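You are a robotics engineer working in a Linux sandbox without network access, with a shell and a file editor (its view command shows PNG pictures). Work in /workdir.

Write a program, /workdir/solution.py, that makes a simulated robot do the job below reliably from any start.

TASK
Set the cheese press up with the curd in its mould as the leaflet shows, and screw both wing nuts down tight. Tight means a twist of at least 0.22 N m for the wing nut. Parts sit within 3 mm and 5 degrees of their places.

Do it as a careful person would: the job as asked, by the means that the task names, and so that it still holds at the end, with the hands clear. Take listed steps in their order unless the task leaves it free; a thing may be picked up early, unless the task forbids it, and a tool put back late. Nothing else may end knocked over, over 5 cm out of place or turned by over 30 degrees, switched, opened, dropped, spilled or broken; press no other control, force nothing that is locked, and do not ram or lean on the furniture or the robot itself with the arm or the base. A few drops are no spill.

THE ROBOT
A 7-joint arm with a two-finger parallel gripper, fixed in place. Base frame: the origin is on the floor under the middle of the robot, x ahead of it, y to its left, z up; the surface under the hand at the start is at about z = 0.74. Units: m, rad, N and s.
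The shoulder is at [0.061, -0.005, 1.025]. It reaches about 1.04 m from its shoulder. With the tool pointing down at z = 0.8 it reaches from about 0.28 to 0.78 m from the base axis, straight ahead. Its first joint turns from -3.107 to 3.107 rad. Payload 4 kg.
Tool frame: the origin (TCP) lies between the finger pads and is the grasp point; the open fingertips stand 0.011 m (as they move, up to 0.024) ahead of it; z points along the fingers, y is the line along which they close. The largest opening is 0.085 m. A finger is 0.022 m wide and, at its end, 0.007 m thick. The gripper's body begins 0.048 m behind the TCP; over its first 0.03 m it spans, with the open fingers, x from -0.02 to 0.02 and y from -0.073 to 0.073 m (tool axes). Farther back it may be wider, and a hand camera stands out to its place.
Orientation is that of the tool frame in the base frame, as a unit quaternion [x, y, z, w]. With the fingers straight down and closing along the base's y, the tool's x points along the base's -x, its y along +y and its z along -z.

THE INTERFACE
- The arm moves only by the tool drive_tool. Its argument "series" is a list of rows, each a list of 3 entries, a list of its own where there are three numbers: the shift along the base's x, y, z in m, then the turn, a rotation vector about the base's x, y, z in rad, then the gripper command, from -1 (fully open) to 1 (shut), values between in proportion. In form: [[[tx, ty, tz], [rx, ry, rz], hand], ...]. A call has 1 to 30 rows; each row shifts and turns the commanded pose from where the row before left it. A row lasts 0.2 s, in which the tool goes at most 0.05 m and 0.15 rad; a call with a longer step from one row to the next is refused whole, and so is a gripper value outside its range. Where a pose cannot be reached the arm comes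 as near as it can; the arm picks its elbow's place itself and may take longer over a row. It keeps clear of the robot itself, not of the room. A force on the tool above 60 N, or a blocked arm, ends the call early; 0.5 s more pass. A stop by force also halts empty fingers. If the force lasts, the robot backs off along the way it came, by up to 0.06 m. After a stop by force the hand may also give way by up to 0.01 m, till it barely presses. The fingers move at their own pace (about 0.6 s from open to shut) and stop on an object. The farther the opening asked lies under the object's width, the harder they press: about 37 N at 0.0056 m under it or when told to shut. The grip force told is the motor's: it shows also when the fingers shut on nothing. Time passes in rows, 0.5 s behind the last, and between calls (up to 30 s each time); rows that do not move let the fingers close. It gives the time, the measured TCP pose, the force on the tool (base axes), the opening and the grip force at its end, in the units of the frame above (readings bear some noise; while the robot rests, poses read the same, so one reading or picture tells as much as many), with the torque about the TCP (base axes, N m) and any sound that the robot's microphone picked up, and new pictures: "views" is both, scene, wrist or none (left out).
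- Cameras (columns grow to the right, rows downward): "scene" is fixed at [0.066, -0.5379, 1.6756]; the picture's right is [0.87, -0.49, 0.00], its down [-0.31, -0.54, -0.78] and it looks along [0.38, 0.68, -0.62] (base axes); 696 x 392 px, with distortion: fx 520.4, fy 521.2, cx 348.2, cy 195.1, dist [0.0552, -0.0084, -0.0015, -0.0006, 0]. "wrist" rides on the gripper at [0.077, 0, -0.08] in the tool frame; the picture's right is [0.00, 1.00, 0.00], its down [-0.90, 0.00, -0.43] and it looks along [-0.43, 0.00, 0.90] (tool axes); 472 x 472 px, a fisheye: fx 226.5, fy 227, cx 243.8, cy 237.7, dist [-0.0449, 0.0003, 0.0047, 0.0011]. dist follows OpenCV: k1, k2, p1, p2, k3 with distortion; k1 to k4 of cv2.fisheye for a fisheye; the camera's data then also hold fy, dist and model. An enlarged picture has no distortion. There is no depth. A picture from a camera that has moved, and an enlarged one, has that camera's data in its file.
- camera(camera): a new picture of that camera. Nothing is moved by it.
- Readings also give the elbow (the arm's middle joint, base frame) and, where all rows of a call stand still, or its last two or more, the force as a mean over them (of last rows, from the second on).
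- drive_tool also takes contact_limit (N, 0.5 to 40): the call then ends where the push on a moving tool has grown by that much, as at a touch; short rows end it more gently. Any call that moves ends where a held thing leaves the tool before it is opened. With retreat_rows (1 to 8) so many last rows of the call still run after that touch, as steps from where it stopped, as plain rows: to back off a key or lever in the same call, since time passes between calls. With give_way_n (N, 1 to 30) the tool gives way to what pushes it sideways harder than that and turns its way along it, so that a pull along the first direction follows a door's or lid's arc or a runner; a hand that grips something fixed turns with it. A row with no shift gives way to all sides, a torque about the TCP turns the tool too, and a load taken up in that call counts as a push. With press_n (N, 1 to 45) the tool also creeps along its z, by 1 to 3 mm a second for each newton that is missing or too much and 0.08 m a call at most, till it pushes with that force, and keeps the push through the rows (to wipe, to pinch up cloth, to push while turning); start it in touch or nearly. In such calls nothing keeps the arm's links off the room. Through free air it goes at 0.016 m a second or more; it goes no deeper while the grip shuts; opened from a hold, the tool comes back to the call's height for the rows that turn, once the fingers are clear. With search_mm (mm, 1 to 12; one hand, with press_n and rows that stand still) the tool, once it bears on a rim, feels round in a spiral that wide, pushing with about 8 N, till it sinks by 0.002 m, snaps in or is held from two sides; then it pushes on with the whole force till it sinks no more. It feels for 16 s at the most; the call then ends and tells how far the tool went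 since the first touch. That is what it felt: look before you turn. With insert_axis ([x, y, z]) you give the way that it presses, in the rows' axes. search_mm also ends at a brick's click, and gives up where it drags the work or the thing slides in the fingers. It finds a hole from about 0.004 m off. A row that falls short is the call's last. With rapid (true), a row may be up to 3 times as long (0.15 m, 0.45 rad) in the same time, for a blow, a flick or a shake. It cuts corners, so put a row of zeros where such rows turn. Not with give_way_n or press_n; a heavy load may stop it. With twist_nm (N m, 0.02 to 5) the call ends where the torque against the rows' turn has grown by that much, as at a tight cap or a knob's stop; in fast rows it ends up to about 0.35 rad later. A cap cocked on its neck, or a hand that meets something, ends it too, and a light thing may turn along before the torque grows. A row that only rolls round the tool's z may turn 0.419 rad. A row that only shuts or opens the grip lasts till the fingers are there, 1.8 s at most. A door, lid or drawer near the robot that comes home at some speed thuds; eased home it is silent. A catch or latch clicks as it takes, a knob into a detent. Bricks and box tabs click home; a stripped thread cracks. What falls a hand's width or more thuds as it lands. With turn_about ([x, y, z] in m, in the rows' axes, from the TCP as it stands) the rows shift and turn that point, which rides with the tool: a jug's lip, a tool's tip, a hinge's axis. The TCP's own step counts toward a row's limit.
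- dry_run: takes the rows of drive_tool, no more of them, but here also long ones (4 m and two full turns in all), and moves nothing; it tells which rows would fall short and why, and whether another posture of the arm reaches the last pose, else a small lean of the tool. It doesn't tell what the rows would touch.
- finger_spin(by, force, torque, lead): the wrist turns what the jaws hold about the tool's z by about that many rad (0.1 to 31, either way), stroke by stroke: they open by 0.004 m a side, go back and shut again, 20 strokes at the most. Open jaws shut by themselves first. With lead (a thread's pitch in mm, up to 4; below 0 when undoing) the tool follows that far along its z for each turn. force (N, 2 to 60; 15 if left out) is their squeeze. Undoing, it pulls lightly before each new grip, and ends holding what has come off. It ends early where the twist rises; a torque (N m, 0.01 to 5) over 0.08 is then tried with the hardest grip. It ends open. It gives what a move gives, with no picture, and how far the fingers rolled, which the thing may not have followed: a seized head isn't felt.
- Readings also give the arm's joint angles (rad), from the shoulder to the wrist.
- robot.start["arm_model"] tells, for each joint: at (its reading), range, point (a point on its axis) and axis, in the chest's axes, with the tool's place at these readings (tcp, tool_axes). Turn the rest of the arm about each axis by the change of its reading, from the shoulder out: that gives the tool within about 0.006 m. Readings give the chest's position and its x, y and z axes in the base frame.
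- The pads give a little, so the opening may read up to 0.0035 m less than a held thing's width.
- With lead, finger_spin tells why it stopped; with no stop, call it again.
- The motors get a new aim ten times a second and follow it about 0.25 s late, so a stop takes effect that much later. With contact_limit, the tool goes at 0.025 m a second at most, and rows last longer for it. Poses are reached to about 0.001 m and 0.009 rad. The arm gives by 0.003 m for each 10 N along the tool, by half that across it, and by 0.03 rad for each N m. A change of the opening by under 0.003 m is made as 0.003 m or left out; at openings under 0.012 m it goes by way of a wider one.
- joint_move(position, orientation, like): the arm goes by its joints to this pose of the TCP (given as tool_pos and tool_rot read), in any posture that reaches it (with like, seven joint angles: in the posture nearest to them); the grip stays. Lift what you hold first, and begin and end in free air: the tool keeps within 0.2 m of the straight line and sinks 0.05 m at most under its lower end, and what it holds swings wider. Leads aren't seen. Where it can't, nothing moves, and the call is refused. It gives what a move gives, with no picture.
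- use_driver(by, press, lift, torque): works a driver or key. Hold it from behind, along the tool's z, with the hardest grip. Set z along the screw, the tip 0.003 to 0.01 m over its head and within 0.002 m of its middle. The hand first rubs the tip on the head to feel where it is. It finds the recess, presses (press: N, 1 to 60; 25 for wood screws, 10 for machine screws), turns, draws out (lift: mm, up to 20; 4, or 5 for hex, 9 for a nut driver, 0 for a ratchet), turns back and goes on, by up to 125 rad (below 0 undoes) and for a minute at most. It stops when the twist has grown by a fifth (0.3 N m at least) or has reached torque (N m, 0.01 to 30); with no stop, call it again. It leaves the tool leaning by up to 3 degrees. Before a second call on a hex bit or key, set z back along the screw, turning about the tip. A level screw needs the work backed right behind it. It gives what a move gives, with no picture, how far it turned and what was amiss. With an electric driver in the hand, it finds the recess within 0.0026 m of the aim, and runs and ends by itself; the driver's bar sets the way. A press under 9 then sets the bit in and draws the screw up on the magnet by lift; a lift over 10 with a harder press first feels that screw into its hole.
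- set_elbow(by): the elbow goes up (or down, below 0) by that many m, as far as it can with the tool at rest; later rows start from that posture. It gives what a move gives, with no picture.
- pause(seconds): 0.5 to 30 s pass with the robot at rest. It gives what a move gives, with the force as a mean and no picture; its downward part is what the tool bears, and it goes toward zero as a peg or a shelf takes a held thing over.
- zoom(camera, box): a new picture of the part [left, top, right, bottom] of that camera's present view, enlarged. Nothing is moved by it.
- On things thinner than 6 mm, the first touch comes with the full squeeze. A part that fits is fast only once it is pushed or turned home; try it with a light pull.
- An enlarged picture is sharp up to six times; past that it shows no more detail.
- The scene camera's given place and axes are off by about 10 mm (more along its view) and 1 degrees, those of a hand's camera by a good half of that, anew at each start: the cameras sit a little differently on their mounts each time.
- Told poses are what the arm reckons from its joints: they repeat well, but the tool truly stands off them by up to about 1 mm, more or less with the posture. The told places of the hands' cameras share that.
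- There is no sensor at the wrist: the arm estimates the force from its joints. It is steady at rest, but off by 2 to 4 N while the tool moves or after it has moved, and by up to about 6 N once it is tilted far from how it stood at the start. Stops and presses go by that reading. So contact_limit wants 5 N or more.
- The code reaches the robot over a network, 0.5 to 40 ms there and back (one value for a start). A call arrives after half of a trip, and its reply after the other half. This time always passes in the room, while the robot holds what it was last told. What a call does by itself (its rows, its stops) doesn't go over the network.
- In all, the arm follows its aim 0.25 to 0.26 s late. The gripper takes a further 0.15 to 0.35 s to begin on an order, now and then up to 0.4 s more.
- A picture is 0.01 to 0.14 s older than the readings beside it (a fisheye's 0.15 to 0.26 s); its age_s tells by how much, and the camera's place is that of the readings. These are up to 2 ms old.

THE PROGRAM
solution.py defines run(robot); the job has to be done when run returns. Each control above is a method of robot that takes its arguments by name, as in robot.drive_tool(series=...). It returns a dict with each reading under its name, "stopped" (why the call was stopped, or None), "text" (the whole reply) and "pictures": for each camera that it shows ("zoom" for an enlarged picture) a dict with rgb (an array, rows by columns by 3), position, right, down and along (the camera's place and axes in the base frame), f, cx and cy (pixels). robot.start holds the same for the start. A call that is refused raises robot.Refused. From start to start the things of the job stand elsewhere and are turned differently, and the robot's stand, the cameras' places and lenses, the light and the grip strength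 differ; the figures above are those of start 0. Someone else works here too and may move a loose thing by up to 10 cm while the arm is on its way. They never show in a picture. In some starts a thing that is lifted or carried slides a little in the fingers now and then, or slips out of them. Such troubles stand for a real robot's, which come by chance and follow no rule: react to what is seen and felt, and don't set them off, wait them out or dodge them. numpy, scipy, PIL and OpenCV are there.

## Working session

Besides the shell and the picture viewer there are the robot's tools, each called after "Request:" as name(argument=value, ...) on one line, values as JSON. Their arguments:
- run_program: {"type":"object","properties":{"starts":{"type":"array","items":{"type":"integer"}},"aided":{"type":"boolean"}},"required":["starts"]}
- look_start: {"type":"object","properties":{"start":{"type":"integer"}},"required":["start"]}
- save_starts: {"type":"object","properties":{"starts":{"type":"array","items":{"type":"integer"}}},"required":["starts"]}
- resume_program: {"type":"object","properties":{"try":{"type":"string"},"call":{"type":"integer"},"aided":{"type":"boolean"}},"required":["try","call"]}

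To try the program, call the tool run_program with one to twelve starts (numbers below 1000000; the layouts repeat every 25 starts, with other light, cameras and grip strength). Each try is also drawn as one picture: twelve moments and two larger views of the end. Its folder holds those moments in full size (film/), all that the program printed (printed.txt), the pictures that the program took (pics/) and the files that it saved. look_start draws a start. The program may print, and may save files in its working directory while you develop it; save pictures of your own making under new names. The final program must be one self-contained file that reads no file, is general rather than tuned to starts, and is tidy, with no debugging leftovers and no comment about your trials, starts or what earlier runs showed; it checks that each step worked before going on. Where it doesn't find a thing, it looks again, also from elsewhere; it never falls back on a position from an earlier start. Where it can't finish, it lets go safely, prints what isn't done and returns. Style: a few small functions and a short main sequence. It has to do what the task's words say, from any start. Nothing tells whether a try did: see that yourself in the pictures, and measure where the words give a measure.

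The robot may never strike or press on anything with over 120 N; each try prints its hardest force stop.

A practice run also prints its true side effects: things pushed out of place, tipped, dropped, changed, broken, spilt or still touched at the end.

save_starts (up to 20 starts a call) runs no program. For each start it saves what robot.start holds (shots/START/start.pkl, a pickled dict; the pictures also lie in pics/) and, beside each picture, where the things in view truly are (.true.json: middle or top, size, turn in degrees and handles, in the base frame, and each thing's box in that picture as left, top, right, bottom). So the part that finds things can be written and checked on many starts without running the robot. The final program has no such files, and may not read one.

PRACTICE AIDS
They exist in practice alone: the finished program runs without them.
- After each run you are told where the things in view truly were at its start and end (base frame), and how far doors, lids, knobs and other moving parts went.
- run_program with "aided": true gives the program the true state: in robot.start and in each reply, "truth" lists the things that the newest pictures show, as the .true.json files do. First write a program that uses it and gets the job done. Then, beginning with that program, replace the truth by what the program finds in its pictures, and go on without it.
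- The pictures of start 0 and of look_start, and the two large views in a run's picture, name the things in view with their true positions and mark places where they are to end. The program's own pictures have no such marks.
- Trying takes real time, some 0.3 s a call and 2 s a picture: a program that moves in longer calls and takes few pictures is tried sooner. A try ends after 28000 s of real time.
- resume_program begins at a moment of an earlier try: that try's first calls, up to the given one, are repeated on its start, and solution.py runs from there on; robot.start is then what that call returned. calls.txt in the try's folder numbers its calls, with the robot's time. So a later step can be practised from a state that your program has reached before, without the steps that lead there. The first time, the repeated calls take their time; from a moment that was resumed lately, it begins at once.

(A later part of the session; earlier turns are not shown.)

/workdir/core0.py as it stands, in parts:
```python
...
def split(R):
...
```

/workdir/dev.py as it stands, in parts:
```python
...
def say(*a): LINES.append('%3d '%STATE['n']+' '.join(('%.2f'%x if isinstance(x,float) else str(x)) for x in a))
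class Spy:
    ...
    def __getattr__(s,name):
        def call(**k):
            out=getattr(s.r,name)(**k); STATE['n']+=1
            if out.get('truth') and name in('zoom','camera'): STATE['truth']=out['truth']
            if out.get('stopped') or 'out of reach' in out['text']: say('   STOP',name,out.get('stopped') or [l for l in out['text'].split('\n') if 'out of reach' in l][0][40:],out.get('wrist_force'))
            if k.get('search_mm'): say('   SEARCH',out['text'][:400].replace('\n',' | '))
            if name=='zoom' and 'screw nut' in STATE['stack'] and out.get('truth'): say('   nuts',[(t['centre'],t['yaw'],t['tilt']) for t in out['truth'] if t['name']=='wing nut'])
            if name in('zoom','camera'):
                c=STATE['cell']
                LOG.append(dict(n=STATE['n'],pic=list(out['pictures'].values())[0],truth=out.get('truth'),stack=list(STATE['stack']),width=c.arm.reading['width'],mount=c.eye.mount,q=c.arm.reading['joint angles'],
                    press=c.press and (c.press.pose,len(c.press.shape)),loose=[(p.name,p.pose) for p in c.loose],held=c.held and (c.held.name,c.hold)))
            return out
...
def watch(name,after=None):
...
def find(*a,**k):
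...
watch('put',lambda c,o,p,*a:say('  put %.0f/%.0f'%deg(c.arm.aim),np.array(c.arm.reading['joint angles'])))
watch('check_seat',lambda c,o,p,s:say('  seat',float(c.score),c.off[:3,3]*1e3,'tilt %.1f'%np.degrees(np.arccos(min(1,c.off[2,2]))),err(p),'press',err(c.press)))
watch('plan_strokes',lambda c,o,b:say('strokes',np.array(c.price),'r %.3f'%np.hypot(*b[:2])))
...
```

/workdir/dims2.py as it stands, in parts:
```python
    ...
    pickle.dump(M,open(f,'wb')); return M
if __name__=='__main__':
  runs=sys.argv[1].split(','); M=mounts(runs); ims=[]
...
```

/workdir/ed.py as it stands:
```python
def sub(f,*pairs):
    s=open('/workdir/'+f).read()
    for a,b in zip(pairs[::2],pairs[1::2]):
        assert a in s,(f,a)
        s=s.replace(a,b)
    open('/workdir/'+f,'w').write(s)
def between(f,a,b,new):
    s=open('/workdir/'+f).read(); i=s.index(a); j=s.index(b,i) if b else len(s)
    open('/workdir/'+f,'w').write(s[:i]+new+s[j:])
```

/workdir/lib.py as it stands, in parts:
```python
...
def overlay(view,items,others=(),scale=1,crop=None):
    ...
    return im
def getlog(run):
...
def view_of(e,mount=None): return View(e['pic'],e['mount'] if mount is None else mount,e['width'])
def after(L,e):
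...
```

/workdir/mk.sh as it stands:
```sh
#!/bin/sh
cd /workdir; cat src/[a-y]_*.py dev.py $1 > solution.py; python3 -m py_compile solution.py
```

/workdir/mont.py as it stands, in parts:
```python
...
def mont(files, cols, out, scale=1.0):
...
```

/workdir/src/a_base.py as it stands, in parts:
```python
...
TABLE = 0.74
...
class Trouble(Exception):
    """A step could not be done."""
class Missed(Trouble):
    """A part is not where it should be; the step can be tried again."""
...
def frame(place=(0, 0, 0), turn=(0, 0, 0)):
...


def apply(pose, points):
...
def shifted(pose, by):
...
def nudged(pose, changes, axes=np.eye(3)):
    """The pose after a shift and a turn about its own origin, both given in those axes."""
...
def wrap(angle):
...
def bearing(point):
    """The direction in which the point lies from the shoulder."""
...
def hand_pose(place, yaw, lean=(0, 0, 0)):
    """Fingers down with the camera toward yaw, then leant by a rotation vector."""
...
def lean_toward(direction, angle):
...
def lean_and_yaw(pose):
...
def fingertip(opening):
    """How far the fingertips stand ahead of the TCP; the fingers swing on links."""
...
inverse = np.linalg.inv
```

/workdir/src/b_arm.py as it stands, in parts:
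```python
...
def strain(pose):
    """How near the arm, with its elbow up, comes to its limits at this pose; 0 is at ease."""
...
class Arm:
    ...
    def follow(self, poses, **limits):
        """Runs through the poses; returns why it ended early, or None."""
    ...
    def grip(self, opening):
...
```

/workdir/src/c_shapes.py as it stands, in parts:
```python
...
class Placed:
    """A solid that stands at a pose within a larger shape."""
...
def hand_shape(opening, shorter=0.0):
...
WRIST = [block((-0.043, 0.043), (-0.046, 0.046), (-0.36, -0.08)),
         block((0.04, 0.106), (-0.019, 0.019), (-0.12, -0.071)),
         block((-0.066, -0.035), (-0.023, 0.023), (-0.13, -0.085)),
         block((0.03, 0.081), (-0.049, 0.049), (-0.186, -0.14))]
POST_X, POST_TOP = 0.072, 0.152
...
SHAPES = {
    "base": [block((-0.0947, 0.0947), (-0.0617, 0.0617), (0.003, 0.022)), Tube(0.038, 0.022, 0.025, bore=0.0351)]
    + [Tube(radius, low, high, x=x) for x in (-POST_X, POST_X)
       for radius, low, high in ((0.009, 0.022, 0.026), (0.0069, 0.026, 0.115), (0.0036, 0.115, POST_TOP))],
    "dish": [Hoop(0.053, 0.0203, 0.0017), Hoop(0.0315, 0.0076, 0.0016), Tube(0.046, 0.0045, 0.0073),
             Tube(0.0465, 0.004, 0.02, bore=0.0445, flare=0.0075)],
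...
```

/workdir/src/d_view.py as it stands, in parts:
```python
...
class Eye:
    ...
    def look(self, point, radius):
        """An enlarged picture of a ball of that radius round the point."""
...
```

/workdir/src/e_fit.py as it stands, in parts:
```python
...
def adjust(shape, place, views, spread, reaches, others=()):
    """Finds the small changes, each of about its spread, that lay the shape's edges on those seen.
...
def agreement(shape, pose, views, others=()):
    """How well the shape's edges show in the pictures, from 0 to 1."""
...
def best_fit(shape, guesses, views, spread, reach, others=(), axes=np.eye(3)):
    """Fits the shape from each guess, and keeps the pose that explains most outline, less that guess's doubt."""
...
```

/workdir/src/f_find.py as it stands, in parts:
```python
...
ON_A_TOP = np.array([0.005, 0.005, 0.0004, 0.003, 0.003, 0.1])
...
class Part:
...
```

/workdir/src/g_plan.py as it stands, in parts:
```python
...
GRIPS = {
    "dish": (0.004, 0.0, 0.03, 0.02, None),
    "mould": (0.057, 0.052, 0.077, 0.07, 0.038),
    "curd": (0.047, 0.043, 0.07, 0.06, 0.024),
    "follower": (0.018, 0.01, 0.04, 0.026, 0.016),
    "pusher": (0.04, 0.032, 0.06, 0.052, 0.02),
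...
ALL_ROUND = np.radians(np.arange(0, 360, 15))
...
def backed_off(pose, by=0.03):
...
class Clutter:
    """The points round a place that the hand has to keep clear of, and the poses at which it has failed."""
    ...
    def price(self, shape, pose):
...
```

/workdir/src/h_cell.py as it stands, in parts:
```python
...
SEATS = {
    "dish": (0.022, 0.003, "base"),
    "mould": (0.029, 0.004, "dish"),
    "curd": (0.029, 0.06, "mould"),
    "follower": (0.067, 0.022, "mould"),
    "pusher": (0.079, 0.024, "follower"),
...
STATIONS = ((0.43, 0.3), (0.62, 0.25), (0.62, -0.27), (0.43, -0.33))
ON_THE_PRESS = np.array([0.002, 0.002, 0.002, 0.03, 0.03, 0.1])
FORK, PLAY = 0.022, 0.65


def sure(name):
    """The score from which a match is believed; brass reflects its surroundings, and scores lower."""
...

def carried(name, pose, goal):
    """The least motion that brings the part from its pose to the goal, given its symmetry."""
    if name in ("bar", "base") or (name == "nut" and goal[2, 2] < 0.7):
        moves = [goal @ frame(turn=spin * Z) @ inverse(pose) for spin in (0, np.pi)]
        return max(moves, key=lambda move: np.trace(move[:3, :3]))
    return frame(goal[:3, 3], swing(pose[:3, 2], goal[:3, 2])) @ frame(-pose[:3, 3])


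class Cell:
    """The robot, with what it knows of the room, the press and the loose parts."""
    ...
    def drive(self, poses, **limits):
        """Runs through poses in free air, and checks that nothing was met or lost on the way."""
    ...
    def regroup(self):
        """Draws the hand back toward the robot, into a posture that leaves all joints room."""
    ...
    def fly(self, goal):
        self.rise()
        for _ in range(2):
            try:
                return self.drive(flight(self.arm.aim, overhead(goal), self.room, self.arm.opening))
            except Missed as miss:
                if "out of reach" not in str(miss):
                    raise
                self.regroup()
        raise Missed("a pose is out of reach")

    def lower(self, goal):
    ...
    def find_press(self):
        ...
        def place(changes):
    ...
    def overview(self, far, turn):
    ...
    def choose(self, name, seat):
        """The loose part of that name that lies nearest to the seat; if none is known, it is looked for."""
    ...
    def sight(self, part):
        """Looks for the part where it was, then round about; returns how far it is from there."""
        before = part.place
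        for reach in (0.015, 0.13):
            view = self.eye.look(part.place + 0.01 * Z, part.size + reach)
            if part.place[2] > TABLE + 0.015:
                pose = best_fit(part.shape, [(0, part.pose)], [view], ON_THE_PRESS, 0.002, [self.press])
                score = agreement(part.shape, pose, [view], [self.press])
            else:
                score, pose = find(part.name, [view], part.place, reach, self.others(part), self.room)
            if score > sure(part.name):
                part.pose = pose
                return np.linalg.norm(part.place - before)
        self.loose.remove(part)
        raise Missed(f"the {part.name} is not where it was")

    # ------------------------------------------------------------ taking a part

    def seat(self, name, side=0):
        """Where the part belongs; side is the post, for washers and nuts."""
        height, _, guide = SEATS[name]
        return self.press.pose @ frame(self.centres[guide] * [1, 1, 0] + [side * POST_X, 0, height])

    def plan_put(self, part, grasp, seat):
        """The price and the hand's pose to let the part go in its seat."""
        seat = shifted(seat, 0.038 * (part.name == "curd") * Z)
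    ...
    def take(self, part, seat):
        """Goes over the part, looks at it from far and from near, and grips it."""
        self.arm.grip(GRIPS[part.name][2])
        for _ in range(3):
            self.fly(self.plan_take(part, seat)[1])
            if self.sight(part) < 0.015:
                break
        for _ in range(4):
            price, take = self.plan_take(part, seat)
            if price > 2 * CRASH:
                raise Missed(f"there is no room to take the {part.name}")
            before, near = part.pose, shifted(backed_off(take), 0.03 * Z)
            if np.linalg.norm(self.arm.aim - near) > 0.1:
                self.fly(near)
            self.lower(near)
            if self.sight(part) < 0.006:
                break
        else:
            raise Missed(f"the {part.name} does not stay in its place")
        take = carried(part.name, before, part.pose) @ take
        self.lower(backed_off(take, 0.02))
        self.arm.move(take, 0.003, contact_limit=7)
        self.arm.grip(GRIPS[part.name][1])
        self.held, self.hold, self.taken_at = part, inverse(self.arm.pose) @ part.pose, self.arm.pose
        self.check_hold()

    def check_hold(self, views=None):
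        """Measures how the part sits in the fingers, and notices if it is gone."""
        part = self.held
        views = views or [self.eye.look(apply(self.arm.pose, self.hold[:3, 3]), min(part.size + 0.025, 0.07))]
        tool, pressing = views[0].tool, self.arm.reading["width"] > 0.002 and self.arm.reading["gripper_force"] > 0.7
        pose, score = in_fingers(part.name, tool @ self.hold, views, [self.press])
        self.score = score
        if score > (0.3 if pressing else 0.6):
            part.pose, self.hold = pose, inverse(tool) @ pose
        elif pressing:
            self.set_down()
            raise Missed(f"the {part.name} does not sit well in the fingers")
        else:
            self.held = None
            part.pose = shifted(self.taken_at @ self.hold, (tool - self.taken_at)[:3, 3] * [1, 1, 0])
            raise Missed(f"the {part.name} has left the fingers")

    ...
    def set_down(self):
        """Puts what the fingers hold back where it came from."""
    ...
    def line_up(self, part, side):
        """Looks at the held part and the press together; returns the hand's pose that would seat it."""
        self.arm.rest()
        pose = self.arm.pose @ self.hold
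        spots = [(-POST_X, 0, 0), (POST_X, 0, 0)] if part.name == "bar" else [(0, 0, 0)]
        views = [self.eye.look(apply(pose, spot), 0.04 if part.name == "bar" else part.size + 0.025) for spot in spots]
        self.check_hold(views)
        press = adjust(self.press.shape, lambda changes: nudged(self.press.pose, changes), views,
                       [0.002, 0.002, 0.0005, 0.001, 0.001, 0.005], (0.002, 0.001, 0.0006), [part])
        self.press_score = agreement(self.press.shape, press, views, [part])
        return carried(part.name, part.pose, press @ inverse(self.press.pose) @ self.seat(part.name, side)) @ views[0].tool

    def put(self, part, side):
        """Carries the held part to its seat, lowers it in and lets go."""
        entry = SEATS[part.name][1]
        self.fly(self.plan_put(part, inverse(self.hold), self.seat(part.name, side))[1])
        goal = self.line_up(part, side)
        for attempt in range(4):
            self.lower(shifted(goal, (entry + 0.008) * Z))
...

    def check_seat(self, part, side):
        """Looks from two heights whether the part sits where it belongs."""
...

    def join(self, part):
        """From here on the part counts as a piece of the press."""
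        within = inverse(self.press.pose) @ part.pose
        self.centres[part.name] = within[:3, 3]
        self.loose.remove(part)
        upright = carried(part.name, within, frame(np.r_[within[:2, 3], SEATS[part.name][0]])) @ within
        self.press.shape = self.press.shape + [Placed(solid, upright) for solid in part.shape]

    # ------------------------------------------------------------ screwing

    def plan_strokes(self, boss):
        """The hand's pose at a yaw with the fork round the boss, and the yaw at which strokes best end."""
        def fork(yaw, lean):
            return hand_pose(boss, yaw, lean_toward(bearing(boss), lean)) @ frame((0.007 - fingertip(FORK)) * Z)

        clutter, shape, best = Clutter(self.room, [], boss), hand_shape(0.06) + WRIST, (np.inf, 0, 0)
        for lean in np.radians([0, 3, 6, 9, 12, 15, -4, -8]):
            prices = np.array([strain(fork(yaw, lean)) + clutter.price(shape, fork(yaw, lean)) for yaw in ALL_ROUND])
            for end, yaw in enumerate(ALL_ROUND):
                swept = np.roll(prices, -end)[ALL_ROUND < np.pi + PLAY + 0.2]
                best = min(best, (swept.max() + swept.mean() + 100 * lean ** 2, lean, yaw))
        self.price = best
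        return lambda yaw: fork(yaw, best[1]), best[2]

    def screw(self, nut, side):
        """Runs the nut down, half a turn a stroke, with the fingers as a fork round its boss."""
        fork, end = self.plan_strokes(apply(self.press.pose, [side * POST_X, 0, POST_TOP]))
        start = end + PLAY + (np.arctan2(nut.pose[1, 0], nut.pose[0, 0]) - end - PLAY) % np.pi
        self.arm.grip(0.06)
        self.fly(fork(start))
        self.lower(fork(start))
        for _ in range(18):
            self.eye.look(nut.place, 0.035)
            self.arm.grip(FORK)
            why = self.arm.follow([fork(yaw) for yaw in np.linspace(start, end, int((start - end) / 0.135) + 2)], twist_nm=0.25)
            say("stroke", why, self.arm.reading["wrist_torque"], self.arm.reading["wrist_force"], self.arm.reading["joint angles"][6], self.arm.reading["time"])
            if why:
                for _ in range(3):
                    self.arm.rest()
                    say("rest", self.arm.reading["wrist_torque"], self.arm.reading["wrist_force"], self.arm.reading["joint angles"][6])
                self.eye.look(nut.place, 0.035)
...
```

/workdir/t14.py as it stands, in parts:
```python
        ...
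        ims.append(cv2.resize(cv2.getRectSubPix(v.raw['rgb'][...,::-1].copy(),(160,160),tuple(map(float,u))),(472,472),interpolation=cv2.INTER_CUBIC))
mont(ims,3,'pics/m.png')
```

Request:
resume_program(try="023_start53", call=557, aided=true)

```text
start 53: the program ran to its end; ended at 1267 s after 101 calls; force stops 0; side effects: none; picture: runs/028_start53/film.png
truly, at the start (base frame, m): press base middle [0.538, 0.272, 0.816], turned -95.0 degrees; whey dish middle [0.723, 0.544, 0.751], turned 171.0 degrees; cheese mould middle [0.527, 0.546, 0.77], turned 35.0 degrees; curd middle [0.408, 0.247, 0.759], turned -4.0 degrees; follower disc middle [0.602, 0.125, 0.758], turned -12.0 degrees; pusher block middle [0.498, 0.098, 0.758], turned -154.0 degrees; press bar middle [0.347, 0.247, 0.749], turned 92.0 degrees; thick washer middle [0.654, 0.195, 0.744], turned -173.0 degrees; thick washer middle [0.446, 0.023, 0.744], turned 180.0 degrees; wing nut middle [0.414, 0.16, 0.748], turned -100.0 degrees; wing nut middle [0.542, 0.03, 0.748], turned -133.0 degrees; tea towel middle [0.519, -0.157, 0.76], its own corners [[0.36, -0.169, 0.741], [0.51, -0.219, 0.741], [0.615, -0.072, 0.741], [0.563, -0.111, 0.768]], 20% lying open; blue mailer left inner wall middle [0.459, -0.353, 0.741], turned to -0.0 degrees (shut 90.0, open 0.0); blue mailer left wall top middle [0.459, -0.388, 0.741], turned to -0.0 degrees (shut 90.0, open 0.0); fudge box middle [0.635, -0.345, 0.75], turned -2.0 degrees
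truly, at the end (base frame, m): press base middle [0.538, 0.272, 0.816], turned -95.0 degrees; whey dish middle [0.538, 0.273, 0.773], turned 104.0 degrees; cheese mould middle [0.539, 0.274, 0.799], turned 64.0 degrees; follower disc middle [0.538, 0.273, 0.825], turned -1.0 degrees; pusher block middle [0.539, 0.274, 0.837], turned -96.0 degrees; press bar middle [0.538, 0.272, 0.864], turned -95.0 degrees; thick washer middle [0.665, 0.202, 0.744], turned -163.0 degrees; thick washer middle [0.531, 0.201, 0.877], turned 175.0 degrees; wing nut middle [0.418, 0.162, 0.748], turned -101.0 degrees; wing nut middle [0.544, 0.025, 0.748], turned -152.0 degrees; cheese press leaflet middle [0.786, 0.239, 0.873], turned -90.0 degrees; curd board middle [0.383, 0.45, 0.744], turned 90.0 degrees
truly, parts that move: blue mailer left inner wall turns from 90 (shut) to 0 (open) degrees: -0 at the start, -0 to -0 on the way, -0 at the end; blue mailer left wall top turns from 90 (shut) to 0 (open) degrees: -0 at the start, -0 to -0 on the way, -0 at the end; blue mailer left outer wall turns from 90 (shut) to 0 (open) degrees: -0 at the start, -0 to -0 on the way, -0 at the end
0 0.1 0.1; 1 0.05 0.18;  stop 2 at 15 -0.12 0.22 0.08 0.16 False -22
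2 -0.12 0.16; 3 0.06 0.05; 4 0.11 0.11; 5 0.1 0.09; 6 0.07 -0.02; 7 0.0 0.01; 8 -0.06 0.08; 9 0.03 0.04; 10 -0.03 0.14; 11 0.11 0.14; 12 0.05 -0.05; 13 -0.01 0.01; 14 0.01 0.04; 15 -0.07 -0.05; tight [('press', [0.538, 0.272, 0.816], -95.0), ('wing ', [0.418, 0.162, 0.748], -101.0), ('wing ', [0.544, 0.025, 0.748], -152.0)]
call 71
-0.05 [0.3, 1.6, -1.1] w59.9 [('press', [0.538, 0.272, 0.816], -95.0), ('wing ', [0.418, 0.162, 0.748], -101.0), ('wing ', [0.544, 0.025, 0.748], -152.0)]
-0.10 [1.2, 0.2, -0.9] w59.9 [('press', [0.538, 0.272, 0.816], -95.0), ('wing ', [0.418, 0.162, 0.748], -101.0), ('wing ', [0.544, 0.025, 0.748], -152.0)]
-0.13 [1.3, -0.8, 0.5] w59.9 [('press', [0.538, 0.272, 0.816], -95.0), ('wing ', [0.418, 0.162, 0.748], -101.0), ('wing ', [0.544, 0.025, 0.748], -152.0)]
-0.04 [0.3, 0.3, 0.6] w59.9 [('press', [0.538, 0.272, 0.816], -95.0), ('wing ', [0.418, 0.162, 0.748], -101.0), ('wing ', [0.544, 0.025, 0.748], -152.0)]
-0.07 [0.7, 0.9, 0.2] w59.9 [('press', [0.538, 0.272, 0.816], -95.0), ('wing ', [0.418, 0.162, 0.748], -101.0), ('wing ', [0.544, 0.025, 0.748], -152.0)]
-0.01 [1.4, 0.7, 1.7] w59.9 [('press', [0.538, 0.272, 0.816], -95.0), ('wing ', [0.418, 0.162, 0.748], -101.0), ('wing ', [0.544, 0.025, 0.748], -152.0)]
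-0.05 [1.7, 0.7, -0.2] w59.9 [('press', [0.538, 0.272, 0.816], -95.0), ('wing ', [0.418, 0.162, 0.748], -101.0), ('wing ', [0.544, 0.025, 0.748], -152.0)]
-0.01 [0.6, 0.9, -0.5] w59.9 [('press', [0.538, 0.272, 0.816], -95.0), ('wing ', [0.418, 0.162, 0.748], -101.0), ('wing ', [0.544, 0.025, 0.748], -152.0)]
end [('press', [0.538, 0.272, 0.816], -95.0), ('wing ', [0.418, 0.162, 0.748], -101.0), ('wing ', [0.544, 0.025, 0.748], -152.0)]
cpu 1
```

```bash
cd /workdir && python3 - <<'E'
from ed import *
f='src/h_cell.py'
sub(f,'''        self.lower(backed_off(take, 0.02))
        self.arm.move(take, 0.003, contact_limit=7)
        self.arm.grip(GRIPS[part.name][1])
''','''        self.lower(backed_off(take, 0.02))
        self.arm.move(take, 0.003, contact_limit=7)
        if part.name in ("washer", "nut") and on_the_table(part):
            self.feel_for_table(take, GRIPS[part.name][0])
        self.arm.grip(GRIPS[part.name][1])
''','''    def check_hold(self, views=None):''','''    def feel_for_table(self, take, width):
        """Sets the hand's height by touch, so that the fingertips will close just over the table."""
        self.arm.move(shifted(take, -0.01 * Z), 0.001, contact_limit=5)
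        advance = (fingertip(self.arm.opening) - fingertip(width)) * take[2, 2]
        rise = self.arm.pose[2, 3] + advance + 0.0007 - take[2, 3]
        self.arm.move(shifted(take, np.clip(rise, -0.004, 0.002) * Z), 0.002, contact_limit=7)

    def check_hold(self, views=None):''',
'if score > (0.3 if pressing else 0.6):','if score > (0.3 if pressing else 0.6 if part.name == "curd" else 1):',
'''            if part.place[2] > TABLE + 0.015:
''','''            if not on_the_table(part):
''','''def carried(name, pose, goal):''','''def on_the_table(part):
    return part.place[2] < TABLE + 0.015


def carried(name, pose, goal):''',
'self.centres[guide] * [1, 1, 0]','self.centres[guide] * [0.6, 0.6, 0]',
'[0.002, 0.002, 0.0005, 0.001, 0.001, 0.005]','[0.002, 0.002, 0.0012, 0.001, 0.001, 0.005]',
'''        goal = self.line_up(part, side)
        for attempt''','''        self.sight_press()
        goal = self.line_up(part, side)
        for attempt''',
'''    # ------------------------------------------------------------ taking a part
''','''    def sight_press(self):
        """Looks past the held part whether the press stands where it stood, and follows it if it does not."""
        view = self.eye.look(self.press.place + 0.05 * Z, 0.17)
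        held = [Part(self.held.name, view.tool @ self.hold)]
        pose = best_fit(self.press.shape, [(0, self.press.pose)], [view], ON_A_TOP, 0.003, held)
        self.press_score = agreement(self.press.shape, pose, [view], held)
        if self.press_score > 0.3:
            return
        views = [self.overview(far, turn) for far, turn in STATIONS]
        score, pose = find("base", views, self.press.place, 0.13, room=self.room)
        if score > 0.3:
            pose = carried("base", self.press.pose, pose) @ self.press.pose
            self.press.pose = best_fit(self.press.shape, [(0, pose)], views, ON_A_TOP, 0.002)
        raise Missed("the press is not where it was")

    # ------------------------------------------------------------ taking a part
''')
between(f,'    def check_seat(self','    def join(self','''    def inspect(self, part, seat):
        """Looks at a part on the press from two heights; returns how far it is off its seat, and its tilt."""
        before = inverse(self.press.pose)
        part.pose = carried(part.name, part.pose, seat) @ part.pose
        views = [self.eye.look(seat[:3, 3] + 0.015 * Z, part.size + 0.02)]
        self.rise()
        views.append(self.eye.look(self.press.place + 0.06 * Z, 0.11))
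        self.press.pose = adjust(self.press.shape, lambda changes: nudged(self.press.pose, changes), views,
                                 [0.002, 0.002, 1e-5, 1e-5, 1e-5, 0.02], (0.003, 0.0018, 0.001, 0.0006), [part])
        move = self.press.pose @ before
        guesses = [(0.05 * bool(rise), shifted(move @ part.pose, rise * Z)) for rise in (0, -0.006, 0.006)]
        part.pose = best_fit(part.shape, guesses, views, ON_THE_PRESS, 0.002, [self.press])
        self.score = agreement(part.shape, part.pose, views, [self.press])
        self.off = inverse(move @ seat) @ part.pose
        if self.score < sure(part.name) - 0.1:
            self.loose.remove(part)
            raise Missed(f"the {part.name} is not on the press")
        return part.place - (move @ seat)[:3, 3], np.arccos(min(1.0, abs(part.pose[2, 2])))

    def check_seat(self, part, side):
        off, tilt = self.inspect(part, self.seat(part.name, side))
        if np.hypot(*off[:2]) > 0.003 or off[2] > 0.004 or tilt > 0.1:
            raise Missed(f"the {part.name} does not sit right")

''')
between(f,'    def join(self',None,'''    def join(self, part):
        """From here on the part counts as a piece of the press."""
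        within = inverse(self.press.pose) @ part.pose
        self.centres[part.name] = within[:3, 3]
        self.loose.remove(part)
        height = TIGHT if part.name == "nut" else SEATS[part.name][0]
        upright = carried(part.name, within, frame(np.r_[within[:2, 3], height])) @ within
        self.press.shape = self.press.shape + [Placed(solid, upright) for solid in part.shape]

    # ------------------------------------------------------------ screwing

    def plan_strokes(self, boss):
        """The hand's pose at a yaw with the fork round the boss, and the yaw at which strokes best end."""
        def fork(yaw, lean):
            return hand_pose(boss, yaw, lean_toward(bearing(boss), lean)) @ frame((0.007 - fingertip(FORK)) * Z)

        clutter, shape, best = Clutter(self.room, [], boss), hand_shape(0.06) + WRIST, (np.inf, 0, 0)
        for lean in np.radians([0, 3, 6, 9, 12, 15, -4, -8]):
            prices = np.array([strain(fork(yaw, lean)) + clutter.price(shape, fork(yaw, lean)) for yaw in ALL_ROUND])
            for end, yaw in enumerate(ALL_ROUND):
                swept = np.roll(prices, 1 - end)[ALL_ROUND < np.pi + PLAY + 0.45]
                best = min(best, (swept.max() + swept.mean() + 100 * lean ** 2, lean, yaw))
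        self.price = best
        return lambda yaw: fork(yaw, best[1]), best[2]

    def stroke(self, fork, yaw, end):
        """Turns the fork toward the end; returns the yaw it got to, and whether the nut held firm there.

        The arm's sense of twist is noisy, so each stop is put to the test by a slow, harder push.
        """
        self.arm.grip(FORK)
        while yaw > end:
            if not self.arm.follow([fork(at) for at in np.linspace(yaw, end, int((yaw - end) / 0.13) + 2)[1:]], twist_nm=0.3):
                return end, False
            yaw = end + 2 + wrap(lean_and_yaw(self.arm.pose)[1] - end - 2)
            self.arm.follow([fork(yaw + 0.12)] * 2)
            firm = self.arm.follow([fork(yaw + by) for by in np.arange(0.1, -0.35, -0.02)], twist_nm=0.45)
            yaw += wrap(lean_and_yaw(self.arm.pose)[1] - yaw)
            if firm:
                self.arm.follow([fork(yaw + 0.12)])
                return yaw, True
        return yaw, False

    def run_down(self, nut, side):
        """Turns the nut, half a turn a stroke, with the fingers as a fork round its boss; returns whether it holds firm."""
        fork, end = self.plan_strokes(apply(self.press.pose, [side * POST_X, 0, POST_TOP]))
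        start = end + PLAY + (np.arctan2(nut.pose[1, 0], nut.pose[0, 0]) - end - PLAY) % np.pi
        self.arm.grip(0.06)
        self.fly(fork(start))
        self.lower(fork(start))
        for _ in range(15):
            yaw, firm = self.stroke(fork, start, end)
            self.arm.grip(0.06)
            start = yaw + PLAY + np.pi
            nut.pose = frame(nut.place, start * Z)
            if firm:
                break
            self.drive([fork(at) for at in np.linspace(yaw, start, 30)])
        self.arm.move(backed_off(self.arm.aim, 0.035), 0.01)
        return firm

    def screw(self, nut, side):
        """Screws the nut down until it both holds firm and is seen to sit on its washer."""
        for _ in range(3):
            firm = self.run_down(nut, side)
            rise = self.inspect(nut, self.press.pose @ frame([side * POST_X, 0, TIGHT]))[0][2]
            if firm and rise < 0.0035:
                return
            if not firm and rise > 0.005:
                raise Missed("the nut does not take the thread")
        raise Trouble("the nut does not get tight")

    # ------------------------------------------------------------ whole steps

    def install(self, name, side):
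        """Brings one part to its place."""
        if not self.held:
            self.take(self.choose(name, self.seat(name, side)), self.seat(name, side))
        part = self.held
        self.put(part, side)
        self.check_seat(part, side)
        if name == "nut":
            self.screw(part, side)
        self.join(part)

    def withdraw(self):
        """Sets down what is still held, and takes the hand up and away."""
        if self.held:
            self.set_down()
        self.rise()


def insist(step, *arguments):
    """Does a step, trying again after a mishap."""
    for _ in range(8):
        try:
            return step(*arguments)
        except Missed as miss:
            print(f"{miss}; trying again")
    raise Trouble("the same step failed again and again")


def run(robot):
    cell, steps = Cell(robot), list(STEPS)
    try:
        insist(cell.survey)
        while steps:
            insist(cell.install, *steps[0])
            steps.pop(0)
        print("The press is set up and both wing nuts are tight.")
    except Trouble as trouble:
        print(f"Stopped: {trouble}. Not done: {', '.join(name for name, _ in steps)}.")
    try:
        cell.withdraw()
    except Trouble as trouble:
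        print(f"The hand could not be taken away: {trouble}.")
''')
sub(f,'FORK, PLAY = 0.022, 0.65\n','''FORK, PLAY, TIGHT = 0.022, 0.65, 0.141
''','KIT = [','''STEPS = [(name, 0) for name in ("dish", "mould", "curd", "follower", "pusher", "bar")] + [
    (name, side) for name in ("washer", "nut") for side in (-1, 1)]
KIT = [''','''        self.regroup()
        self.press = self.find_press()''','''        self.rise()
        self.regroup()
        self.press = self.find_press()''')
sub('dev.py',"""watch('check_seat',lambda c,o,p,s:say('  seat'""","""watch('sight_press',lambda c,o:say('  press',float(c.press_score)))
watch('feel_for_table',lambda c,o,t,w:say('  felt %.1f'%((c.arm.pose-t)[2,3]*1e3)))
watch('stroke',lambda c,o,f,y,e:(o[1] or o[0]!=e) and say('  stroke',float(y-e),float(o[0]-e),o[1]))
watch('run_down',lambda c,o,*a:say('  ran down',o,[(t['centre'],t['yaw']) for t in STATE['truth'] if t['name'] in('wing nut','press base')]))
watch('inspect',lambda c,o,p,s:say('  seat'""","out.get('wrist_force'))","out.get('wrist_force'),out.get('wrist_torque'))",
"""            if name=='zoom' and 'screw nut' in STATE['stack'] and out.get('truth'): say('   nuts',[(t['centre'],t['yaw'],t['tilt']) for t in out['truth'] if t['name']=='wing nut'])
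""","")
E
./mk.sh; grep -n "self.rise()" src/h_cell.py | head
```

```text
89:        self.rise()
136:        self.rise()
333:        self.rise()
441:        self.rise()
```

Request:
run_program(starts=[50,51,52,78], aided=true)

```text
start 50: the program ran to its end; ended at 557 s after 321 calls; force stops 0; side effects: none; picture: runs/029_start50/film.png
truly, at the start (base frame, m): press base middle [0.631, 0.327, 0.816], turned 69.0 degrees; whey dish middle [0.654, 0.563, 0.751], turned 24.0 degrees; cheese mould middle [0.532, 0.498, 0.77], turned 93.0 degrees; curd middle [0.531, 0.576, 0.759], turned 83.0 degrees; follower disc middle [0.663, 0.083, 0.758], turned -93.0 degrees; pusher block middle [0.747, 0.079, 0.758], turned 133.0 degrees; press bar middle [0.445, 0.359, 0.749], turned -131.0 degrees; thick washer middle [0.504, 0.229, 0.744], turned 14.0 degrees; thick washer middle [0.43, 0.23, 0.744], turned -140.0 degrees; wing nut middle [0.705, 0.149, 0.748], turned -6.0 degrees; wing nut middle [0.579, 0.174, 0.748], turned -180.0 degrees; curd board middle [0.433, 0.5, 0.744], turned 90.0 degrees
truly, at the end (base frame, m): press base middle [0.631, 0.327, 0.816], turned 69.0 degrees; whey dish middle [0.63, 0.327, 0.773], turned -88.0 degrees; cheese mould middle [0.63, 0.328, 0.799], turned -6.0 degrees; curd middle [0.629, 0.328, 0.788], turned -88.0 degrees; follower disc middle [0.663, 0.083, 0.758], turned -93.0 degrees; pusher block middle [0.747, 0.079, 0.758], turned 133.0 degrees; press bar middle [0.445, 0.359, 0.749], turned -131.0 degrees; thick washer middle [0.504, 0.229, 0.744], turned 14.0 degrees; thick washer middle [0.43, 0.23, 0.744], turned -140.0 degrees; wing nut middle [0.705, 0.149, 0.748], turned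 -6.0 degrees; wing nut middle [0.579, 0.174, 0.748], turned -180.0 degrees; cheese press leaflet middle [0.851, 0.341, 0.873], turned -91.0 degrees; curd board middle [0.433, 0.5, 0.744], turned 90.0 degrees
the curd does not sit right; trying again
the curd does not sit well in the fingers; trying again
the curd does not sit well in the fingers; trying again
the curd does not sit well in the fingers; trying again
the curd does not sit well in the fingers; trying again
the curd does not sit well in the fingers; trying again
the curd does not sit well in the fingers; trying again
the curd does not sit well in the fingers; trying again
Stopped: the same step failed again and again. Not done: curd, follower, pusher, bar, washer, washer, nut, nut.
cpu 65

start 51: the program ran to its end; ended at 455 s after 247 calls; force stops 0; side effects: none; picture: runs/029_start51/film.png
truly, at the start (base frame, m): press base middle [0.637, 0.363, 0.816], turned 64.0 degrees; whey dish middle [0.66, 0.55, 0.751], turned -90.0 degrees; cheese mould middle [0.539, 0.526, 0.77], turned -83.0 degrees; curd middle [0.67, 0.656, 0.759], turned 80.0 degrees; follower disc middle [0.659, 0.133, 0.758], turned 127.0 degrees; pusher block middle [0.584, 0.18, 0.758], turned -98.0 degrees; press bar middle [0.432, 0.361, 0.749], turned -117.0 degrees; thick washer middle [0.496, 0.132, 0.744], turned -12.0 degrees; thick washer middle [0.384, 0.215, 0.744], turned -92.0 degrees; wing nut middle [0.473, 0.225, 0.748], turned 165.0 degrees; wing nut middle [0.427, 0.103, 0.748], turned -147.0 degrees; curd board middle [0.433, 0.55, 0.744], turned 90.0 degrees
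truly, at the end (base frame, m): press base middle [0.637, 0.363, 0.816], turned 64.0 degrees; whey dish middle [0.637, 0.363, 0.773], turned 169.0 degrees; cheese mould middle [0.636, 0.362, 0.799], turned -8.0 degrees; curd middle [0.67, 0.656, 0.759], turned 85.0 degrees; follower disc middle [0.659, 0.133, 0.758], turned 127.0 degrees; pusher block middle [0.584, 0.18, 0.758], turned -98.0 degrees; press bar middle [0.432, 0.361, 0.749], turned -117.0 degrees; thick washer middle [0.496, 0.132, 0.744], turned -12.0 degrees; thick washer middle [0.384, 0.215, 0.744], turned -92.0 degrees; wing nut middle [0.473, 0.225, 0.748], turned 165.0 degrees; wing nut middle [0.427, 0.103, 0.748], turned -147.0 degrees; curd board middle [0.433, 0.55, 0.744], turned 90.0 degrees; cheese press leaflet middle [0.851, 0.371, 0.873], turned -90.0 degrees
the press is not where it was; trying again
the press is not where it was; trying again
the press is not where it was; trying again
the press is not where it was; trying again
the press is not where it was; trying again
the press is not where it was; trying again
the press is not where it was; trying again
the press is not where it was; trying again
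Stopped: the same step failed again and again. Not done: curd, follower, pusher, bar, washer, washer, nut, nut.
cpu 53

start 52: the program ran to its end; ended at 630 s after 363 calls; force stops 0; side effects: none; picture: runs/029_start52/film.png
truly, at the start (base frame, m): press base middle [0.578, 0.336, 0.816], turned -172.0 degrees; whey dish middle [0.547, 0.526, 0.751], turned -21.0 degrees; cheese mould middle [0.543, 0.647, 0.77], turned -71.0 degrees; curd middle [0.367, 0.524, 0.764], turned 9.0 degrees; follower disc middle [0.435, 0.301, 0.758], turned 0.0 degrees; pusher block middle [0.454, 0.21, 0.758], turned 90.0 degrees; press bar middle [0.351, 0.32, 0.749], turned 75.0 degrees; thick washer middle [0.427, 0.387, 0.744], turned 177.0 degrees; thick washer middle [0.597, 0.153, 0.744], turned 46.0 degrees; wing nut middle [0.597, 0.215, 0.748], turned -62.0 degrees; wing nut middle [0.679, 0.125, 0.748], turned -125.0 degrees; curd board middle [0.397, 0.476, 0.744], turned 84.0 degrees
truly, at the end (base frame, m): press base middle [0.578, 0.336, 0.816], turned -172.0 degrees; whey dish middle [0.579, 0.337, 0.773], turned -74.0 degrees; cheese mould middle [0.58, 0.336, 0.799], turned 9.0 degrees; follower disc middle [0.579, 0.337, 0.825], turned 37.0 degrees; pusher block middle [0.578, 0.336, 0.837], turned 106.0 degrees; press bar middle [0.563, 0.235, 0.752], turned 20.0 degrees; thick washer middle [0.427, 0.387, 0.744], turned 177.0 degrees; thick washer middle [0.597, 0.153, 0.744], turned 46.0 degrees; wing nut middle [0.597, 0.216, 0.749], turned -69.0 degrees; wing nut middle [0.679, 0.125, 0.748], turned -125.0 degrees; cheese press leaflet middle [0.799, 0.407, 0.873], turned -91.0 degrees; tea towel middle [0.519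, -0.057, 0.76], its own corners [[0.36, -0.069, 0.741], [0.51, -0.119, 0.741], [0.615, 0.028, 0.741], [0.563, -0.011, 0.768]], 20% lying open; curd board middle [0.397, 0.476, 0.744], turned 84.0 degrees
the press is not where it was; trying again
the press is not where it was; trying again
the press is not where it was; trying again
the press is not where it was; trying again
the bar has left the fingers; trying again
the press is not where it was; trying again
the press is not where it was; trying again
the press is not where it was; trying again
Stopped: the same step failed again and again. Not done: bar, washer, washer, nut, nut.
cpu 79

start 78: the program ran to its end; ended at 351 s after 212 calls; force stops 0; side effects: none; picture: runs/029_start78/film.png
truly, at the start (base frame, m): press base middle [0.538, 0.273, 0.816], turned -95.0 degrees; whey dish middle [0.722, 0.544, 0.751], turned 171.0 degrees; cheese mould middle [0.527, 0.547, 0.77], turned 35.0 degrees; curd middle [0.408, 0.247, 0.759], turned -4.0 degrees; follower disc middle [0.602, 0.125, 0.758], turned -12.0 degrees; pusher block middle [0.498, 0.098, 0.758], turned -154.0 degrees; press bar middle [0.347, 0.247, 0.749], turned 92.0 degrees; thick washer middle [0.654, 0.195, 0.744], turned -173.0 degrees; thick washer middle [0.446, 0.024, 0.744], turned 180.0 degrees; wing nut middle [0.414, 0.16, 0.748], turned -100.0 degrees; wing nut middle [0.542, 0.03, 0.748], turned -133.0 degrees; cheese press leaflet middle [0.786, 0.24, 0.873], turned -90.0 degrees; tea towel middle [0.52, -0.157, 0.76], its own corners [[0.36, -0.169, 0.741], [0.51, -0.219, 0.741], [0.615, -0.072, 0.741], [0.563, -0.111, 0.768]], 20% lying open; curd board middle [0.383, 0.45, 0.744], turned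 90.0 degrees
truly, at the end (base frame, m): press base middle [0.538, 0.273, 0.816], turned -95.0 degrees; whey dish middle [0.537, 0.272, 0.773], turned 108.0 degrees; cheese mould middle [0.536, 0.273, 0.799], turned 152.0 degrees; curd middle [0.539, 0.273, 0.788], turned 126.0 degrees; follower disc middle [0.602, 0.125, 0.758], turned -12.0 degrees; pusher block middle [0.498, 0.098, 0.758], turned -154.0 degrees; press bar middle [0.347, 0.247, 0.749], turned 92.0 degrees; thick washer middle [0.654, 0.195, 0.744], turned -173.0 degrees; thick washer middle [0.446, 0.024, 0.744], turned 180.0 degrees; wing nut middle [0.414, 0.16, 0.748], turned -100.0 degrees; wing nut middle [0.542, 0.03, 0.748], turned -133.0 degrees; tea towel middle [0.52, -0.157, 0.76], its own corners [[0.36, -0.169, 0.741], [0.51, -0.219, 0.741], [0.615, -0.072, 0.741], [0.563, -0.111, 0.768]], 20% lying open; cheese press leaflet middle [0.786, 0.24, 0.873], turned -90.0 degrees
the curd has left the fingers; trying again
the curd is not where it was; trying again
no curd is to be seen; trying again
no curd is to be seen; trying again
no curd is to be seen; trying again
no curd is to be seen; trying again
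no curd is to be seen; trying again
no curd is to be seen; trying again
Stopped: the same step failed again and again. Not done: curd, follower, pusher, bar, washer, washer, nut, nut.
cpu 49
```

```bash
cd /workdir; for s in 50 51 52 78; do echo "== $s"; grep 'press \|seat\|!!\|STOP' runs/029_start$s/log.txt | cut -c1-175 | awk '!/not where it was|to be seen|sit well/ || c++<2' ; done
```

```text
== 50
 55   press 0.71
 71   seat 0.86 [ 0.6 -0.2 -0.3] tilt 0.2 err [-0.4 -0.7 -0.3] tilt 0/0 press err [-0.8 -1.2 -0. ] tilt 0/0
 88   press 0.67
104   seat 0.82 [-0.3 -0.4  2.1] tilt 0.4 err [-0.1 -0.9  2.1] tilt 0/0 press err [-0.7 -0.9 -0. ] tilt 0/0
122   press 0.76
138   seat 0.69 [ 3.   2.  -1.1] tilt 2.5 err [-0.7  1.2 -1.2] tilt 2/0 press err [-1. -1. -0.] tilt 0/0
138 !! install the curd does not sit right 0.69  [([0.63, 0.329, 0.788], 0)]
155   press 0.51
163 !! check_hold the curd does not sit well in the fingers 0.23  [([0.63, 0.329, 0.788], 0)]
181   press 0.52
189 !! check_hold the curd does not sit well in the fingers 0.20  [([0.63, 0.329, 0.788], 0)]
207   press 0.51
233   press 0.50
260   press 0.49
286   press 0.44
292    STOP drive_tool stopped in row 6: the force on the tool changed by as much as was asked; the commanded pose now lies on the row's line, as far along as the tool got [0.
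312   press 0.51
== 51
 55   press 0.82
 71   seat 0.86 [1.1 0.6 0.1] tilt 0.1 err [-0.5 -0.1  0.1] tilt 0/0 press err [-0.5 -0.2  0. ] tilt 0/0
 88   press 0.58
 97    STOP drive_tool stopped in row 4: the force on the tool changed by as much as was asked; the commanded pose now lies on the row's line, as far along as the tool got [3.
104   seat 0.91 [-1.1 -0.3  0.5] tilt 0.3 err [0.  0.1 0.5] tilt 0/0 press err [-0.7 -0.4  0. ] tilt 0/0
133 !! sight_press the press is not where it was 0.72 base 0.54 []
148 !! sight_press the press is not where it was 0.72 base 0.54 []
152    STOP drive_tool stopped in row 5: the held thing left the tool; the commanded pose is now the measured one [1.9, -0.7, -2.3] [0.13, 0.22, -0.17]
== 52
 56   press 0.83
 72   seat 0.73 [ 0.8  0.3 -0.1] tilt 0.2 err [ 0.  -0.3 -0.1] tilt 0/0 press err [ 0.2  0.3 -0. ] tilt 0/0
 89   press 0.50
105   seat 0.69 [-0.9  0.7 -1.7] tilt 1.0 err [-0.2  1.1 -1.7] tilt 1/0 press err [0.1 0.8 0. ] tilt 0/0
116    STOP drive_tool stopped in row 1: the held thing left the tool; the commanded pose is now the measured one [1.2, 0.3, 0.2] [0.13, 0.31, -0.09]
123   press 0.67
139   seat 0.76 [-0.1 -0.2 -2. ] tilt 0.8 err [ 0.8  1.  -2. ] tilt 1/0 press err [0.2 0.  0. ] tilt 0/0
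156   press 0.62
172   seat 0.74 [ 1.3 -0.3  0.5] tilt 0.8 err [0.7 0.1 0.5] tilt 1/0 press err [ 0.9 -0.1  0. ] tilt 0/0
189   press 0.76
205   seat 0.83 [ 0.4 -0.9 -0.9] tilt 1.3 err [-0.5  0.5 -0.9] tilt 1/0 press err [-0.2 -0.   0. ] tilt 0/0
234 !! sight_press the press is not where it was 0.97 base 0.44 []
249 !! sight_press the press is not where it was 0.97 base 0.46 []
289    STOP drive_tool stopped in row 5: the held thing left the tool; the commanded pose is now the measured one [0.7, -0.3, -0.8] [0.07, 0.12, -0.04]
291 !! check_hold the bar has left the fingers 0.15  [([0.567, 0.232, 0.753], 15)]
360    STOP drive_tool stopped in row 15: the force on the tool changed by as much as was asked; the commanded pose now lies on the row's line, as far along as the tool got [0
== 78
 55   press 0.75
 71   seat 0.86 [ 0.  -0.7 -0.1] tilt 0.0 err [ 0.9 -0.3 -0.1] tilt 0/0 press err [ 0.2 -1.2 -0. ] tilt 0/0
 88   press 0.76
110   seat 0.90 [-1.7  0.9  0.5] tilt 0.3 err [-0.4 -0.5  0.5] tilt 0/0 press err [-0.9 -0.9 -0. ] tilt 0/0
124    STOP drive_tool stopped in row 1: the held thing left the tool; the commanded pose is now the measured one [2.7, -0.8, -3.2] [0.15, 0.43, -0.03]
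131   press 0.59
134 !! check_hold the curd has left the fingers 0.59  [([0.536, 0.271, 0.963], 1)]
140 !! sight the curd is not where it was 0.59 curd 0.00 curd 0.11 [([0.539, 0.273, 0.788], 0)]
152 !! choose no curd is to be seen 0.59 curd 0.28 [([0.539, 0.273, 0.788], 0)]
```

```bash
cd /workdir && cat > ov2.py <<'E'
"""ov2.py cols run:call ... : overlay of held part, press and loose parts"""
from lib import *
ims=[]; sc=float(os.environ.get('S',0.9)); cache={}
STACK=(('dish',0),('mould',0),('curd',0),('follower',0),('pusher',0),('bar',0),('washer',-1),('washer',1),('nut',-1),('nut',1))
def press_of(e):
    p=Part('base',e['press'][0])
    if len(e['press'])>2:
        p.shape=p.shape+[Placed(s,P) for k,P in e['press'][2] for s in SHAPES[k]]; return p
    for name,side in STACK:
        if len(p.shape)<e['press'][1]: p.shape=p.shape+[Placed(s,frame([side*POST_X,0,SEATS[name][0]])) for s in SHAPES[name]]
    return p
if __name__=='__main__':
  for a in sys.argv[2:]:
    r,n=a.split(':'); n=int(n)
    L=cache.setdefault(r,None) or getlog(r); cache[r]=L
    e=[x for x in L if x['n']<=n][-1]; nx=after(L,e); v=view_of(e); items=[]
    if e['held']:
        h=(nx['held'] or e['held'])[1]; items=[(SHAPES[e['held'][0]],v.tool@h)]
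    else: items=[(SHAPES[k],P) for k,P in nx['loose']]
    if os.environ.get('PRESS'): p=press_of(nx); items.append((p.shape,p.pose))
    im=overlay(v,items if not os.environ.get('RAW') else [],scale=sc)
    cv2.putText(im,a[-9:],(5,20),0,.6,(255,255,255),2); ims.append(im)
  mont(ims,int(sys.argv[1]),'pics/m.png')
E
PRESS=1 python3 ov2.py 3 029_start50:135 029_start50:138 029_start51:121 029_start52:222 029_start78:131 029_start78:134;  sed -n '/^11[0-9]/,/^13[5]/p' runs/029_start78/log.txt | cut -c1-150|head -20;  grep -n '^1[12][0-9]' runs/029_start51/log.txt | cut -c1-150
```

```text
110   seat 0.90 [-1.7  0.9  0.5] tilt 0.3 err [-0.4 -0.5  0.5] tilt 0/0 press err [-0.9 -0.9 -0. ] tilt 0/0
110 choose curd  err [ 0.3 -0.4 -1.3] tilt 0/0
111   plan curd price 5.09 take 8/-62
114   sight curd 0.89 moved 0.6 err [ 0.1 -0.4 -0.9] tilt 0/0
114   plan curd price 5.13 take 8/115
118   sight curd 0.77 moved 0.1 err [-0.3 -0.1 -1. ] tilt 1/0
123   hold 0.63 slid [-1.   0.  -0.6] [-0.  -0.2 -0. ] err [-0.  -0.8 -1.2] tilt 1/0
123   took w 43.5 g 1.3 [ 0.2  0.7 -0.4  1.8  0.3  0.7  1.8]
124    STOP drive_tool stopped in row 1: the held thing left the tool; the commanded pose is now the measured one [2.7, -0.8, -3.2] [0.15, 0.43, -0.03
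126   hold 0.58 slid [0.1 0.  0. ] [0.1 0.2 0. ] err [-0.3 -0.9 -1.3] tilt 1/0
131   press 0.59
134 !! check_hold the curd has left the fingers 0.59  [([0.536, 0.271, 0.963], 1)]
134 choose curd  err [  -1.1   -0.4 -204.5] tilt 1/1
135   plan curd price 94.15 take 33/-43
36:112   sight curd 0.87 moved 0.6 err [-0.3 -0.7 -0.9] tilt 0/0
37:117   hold 0.72 slid [-6.6 -0.2  8.5] [-0.1 -0.2 -0.1] err [ -0.3   0.4 -11.4] tilt 1/0
38:117   took w 44.5 g 2.2 [ 0.7  1.3 -0.1  0.6 -0.2  0.5  0.4]
```

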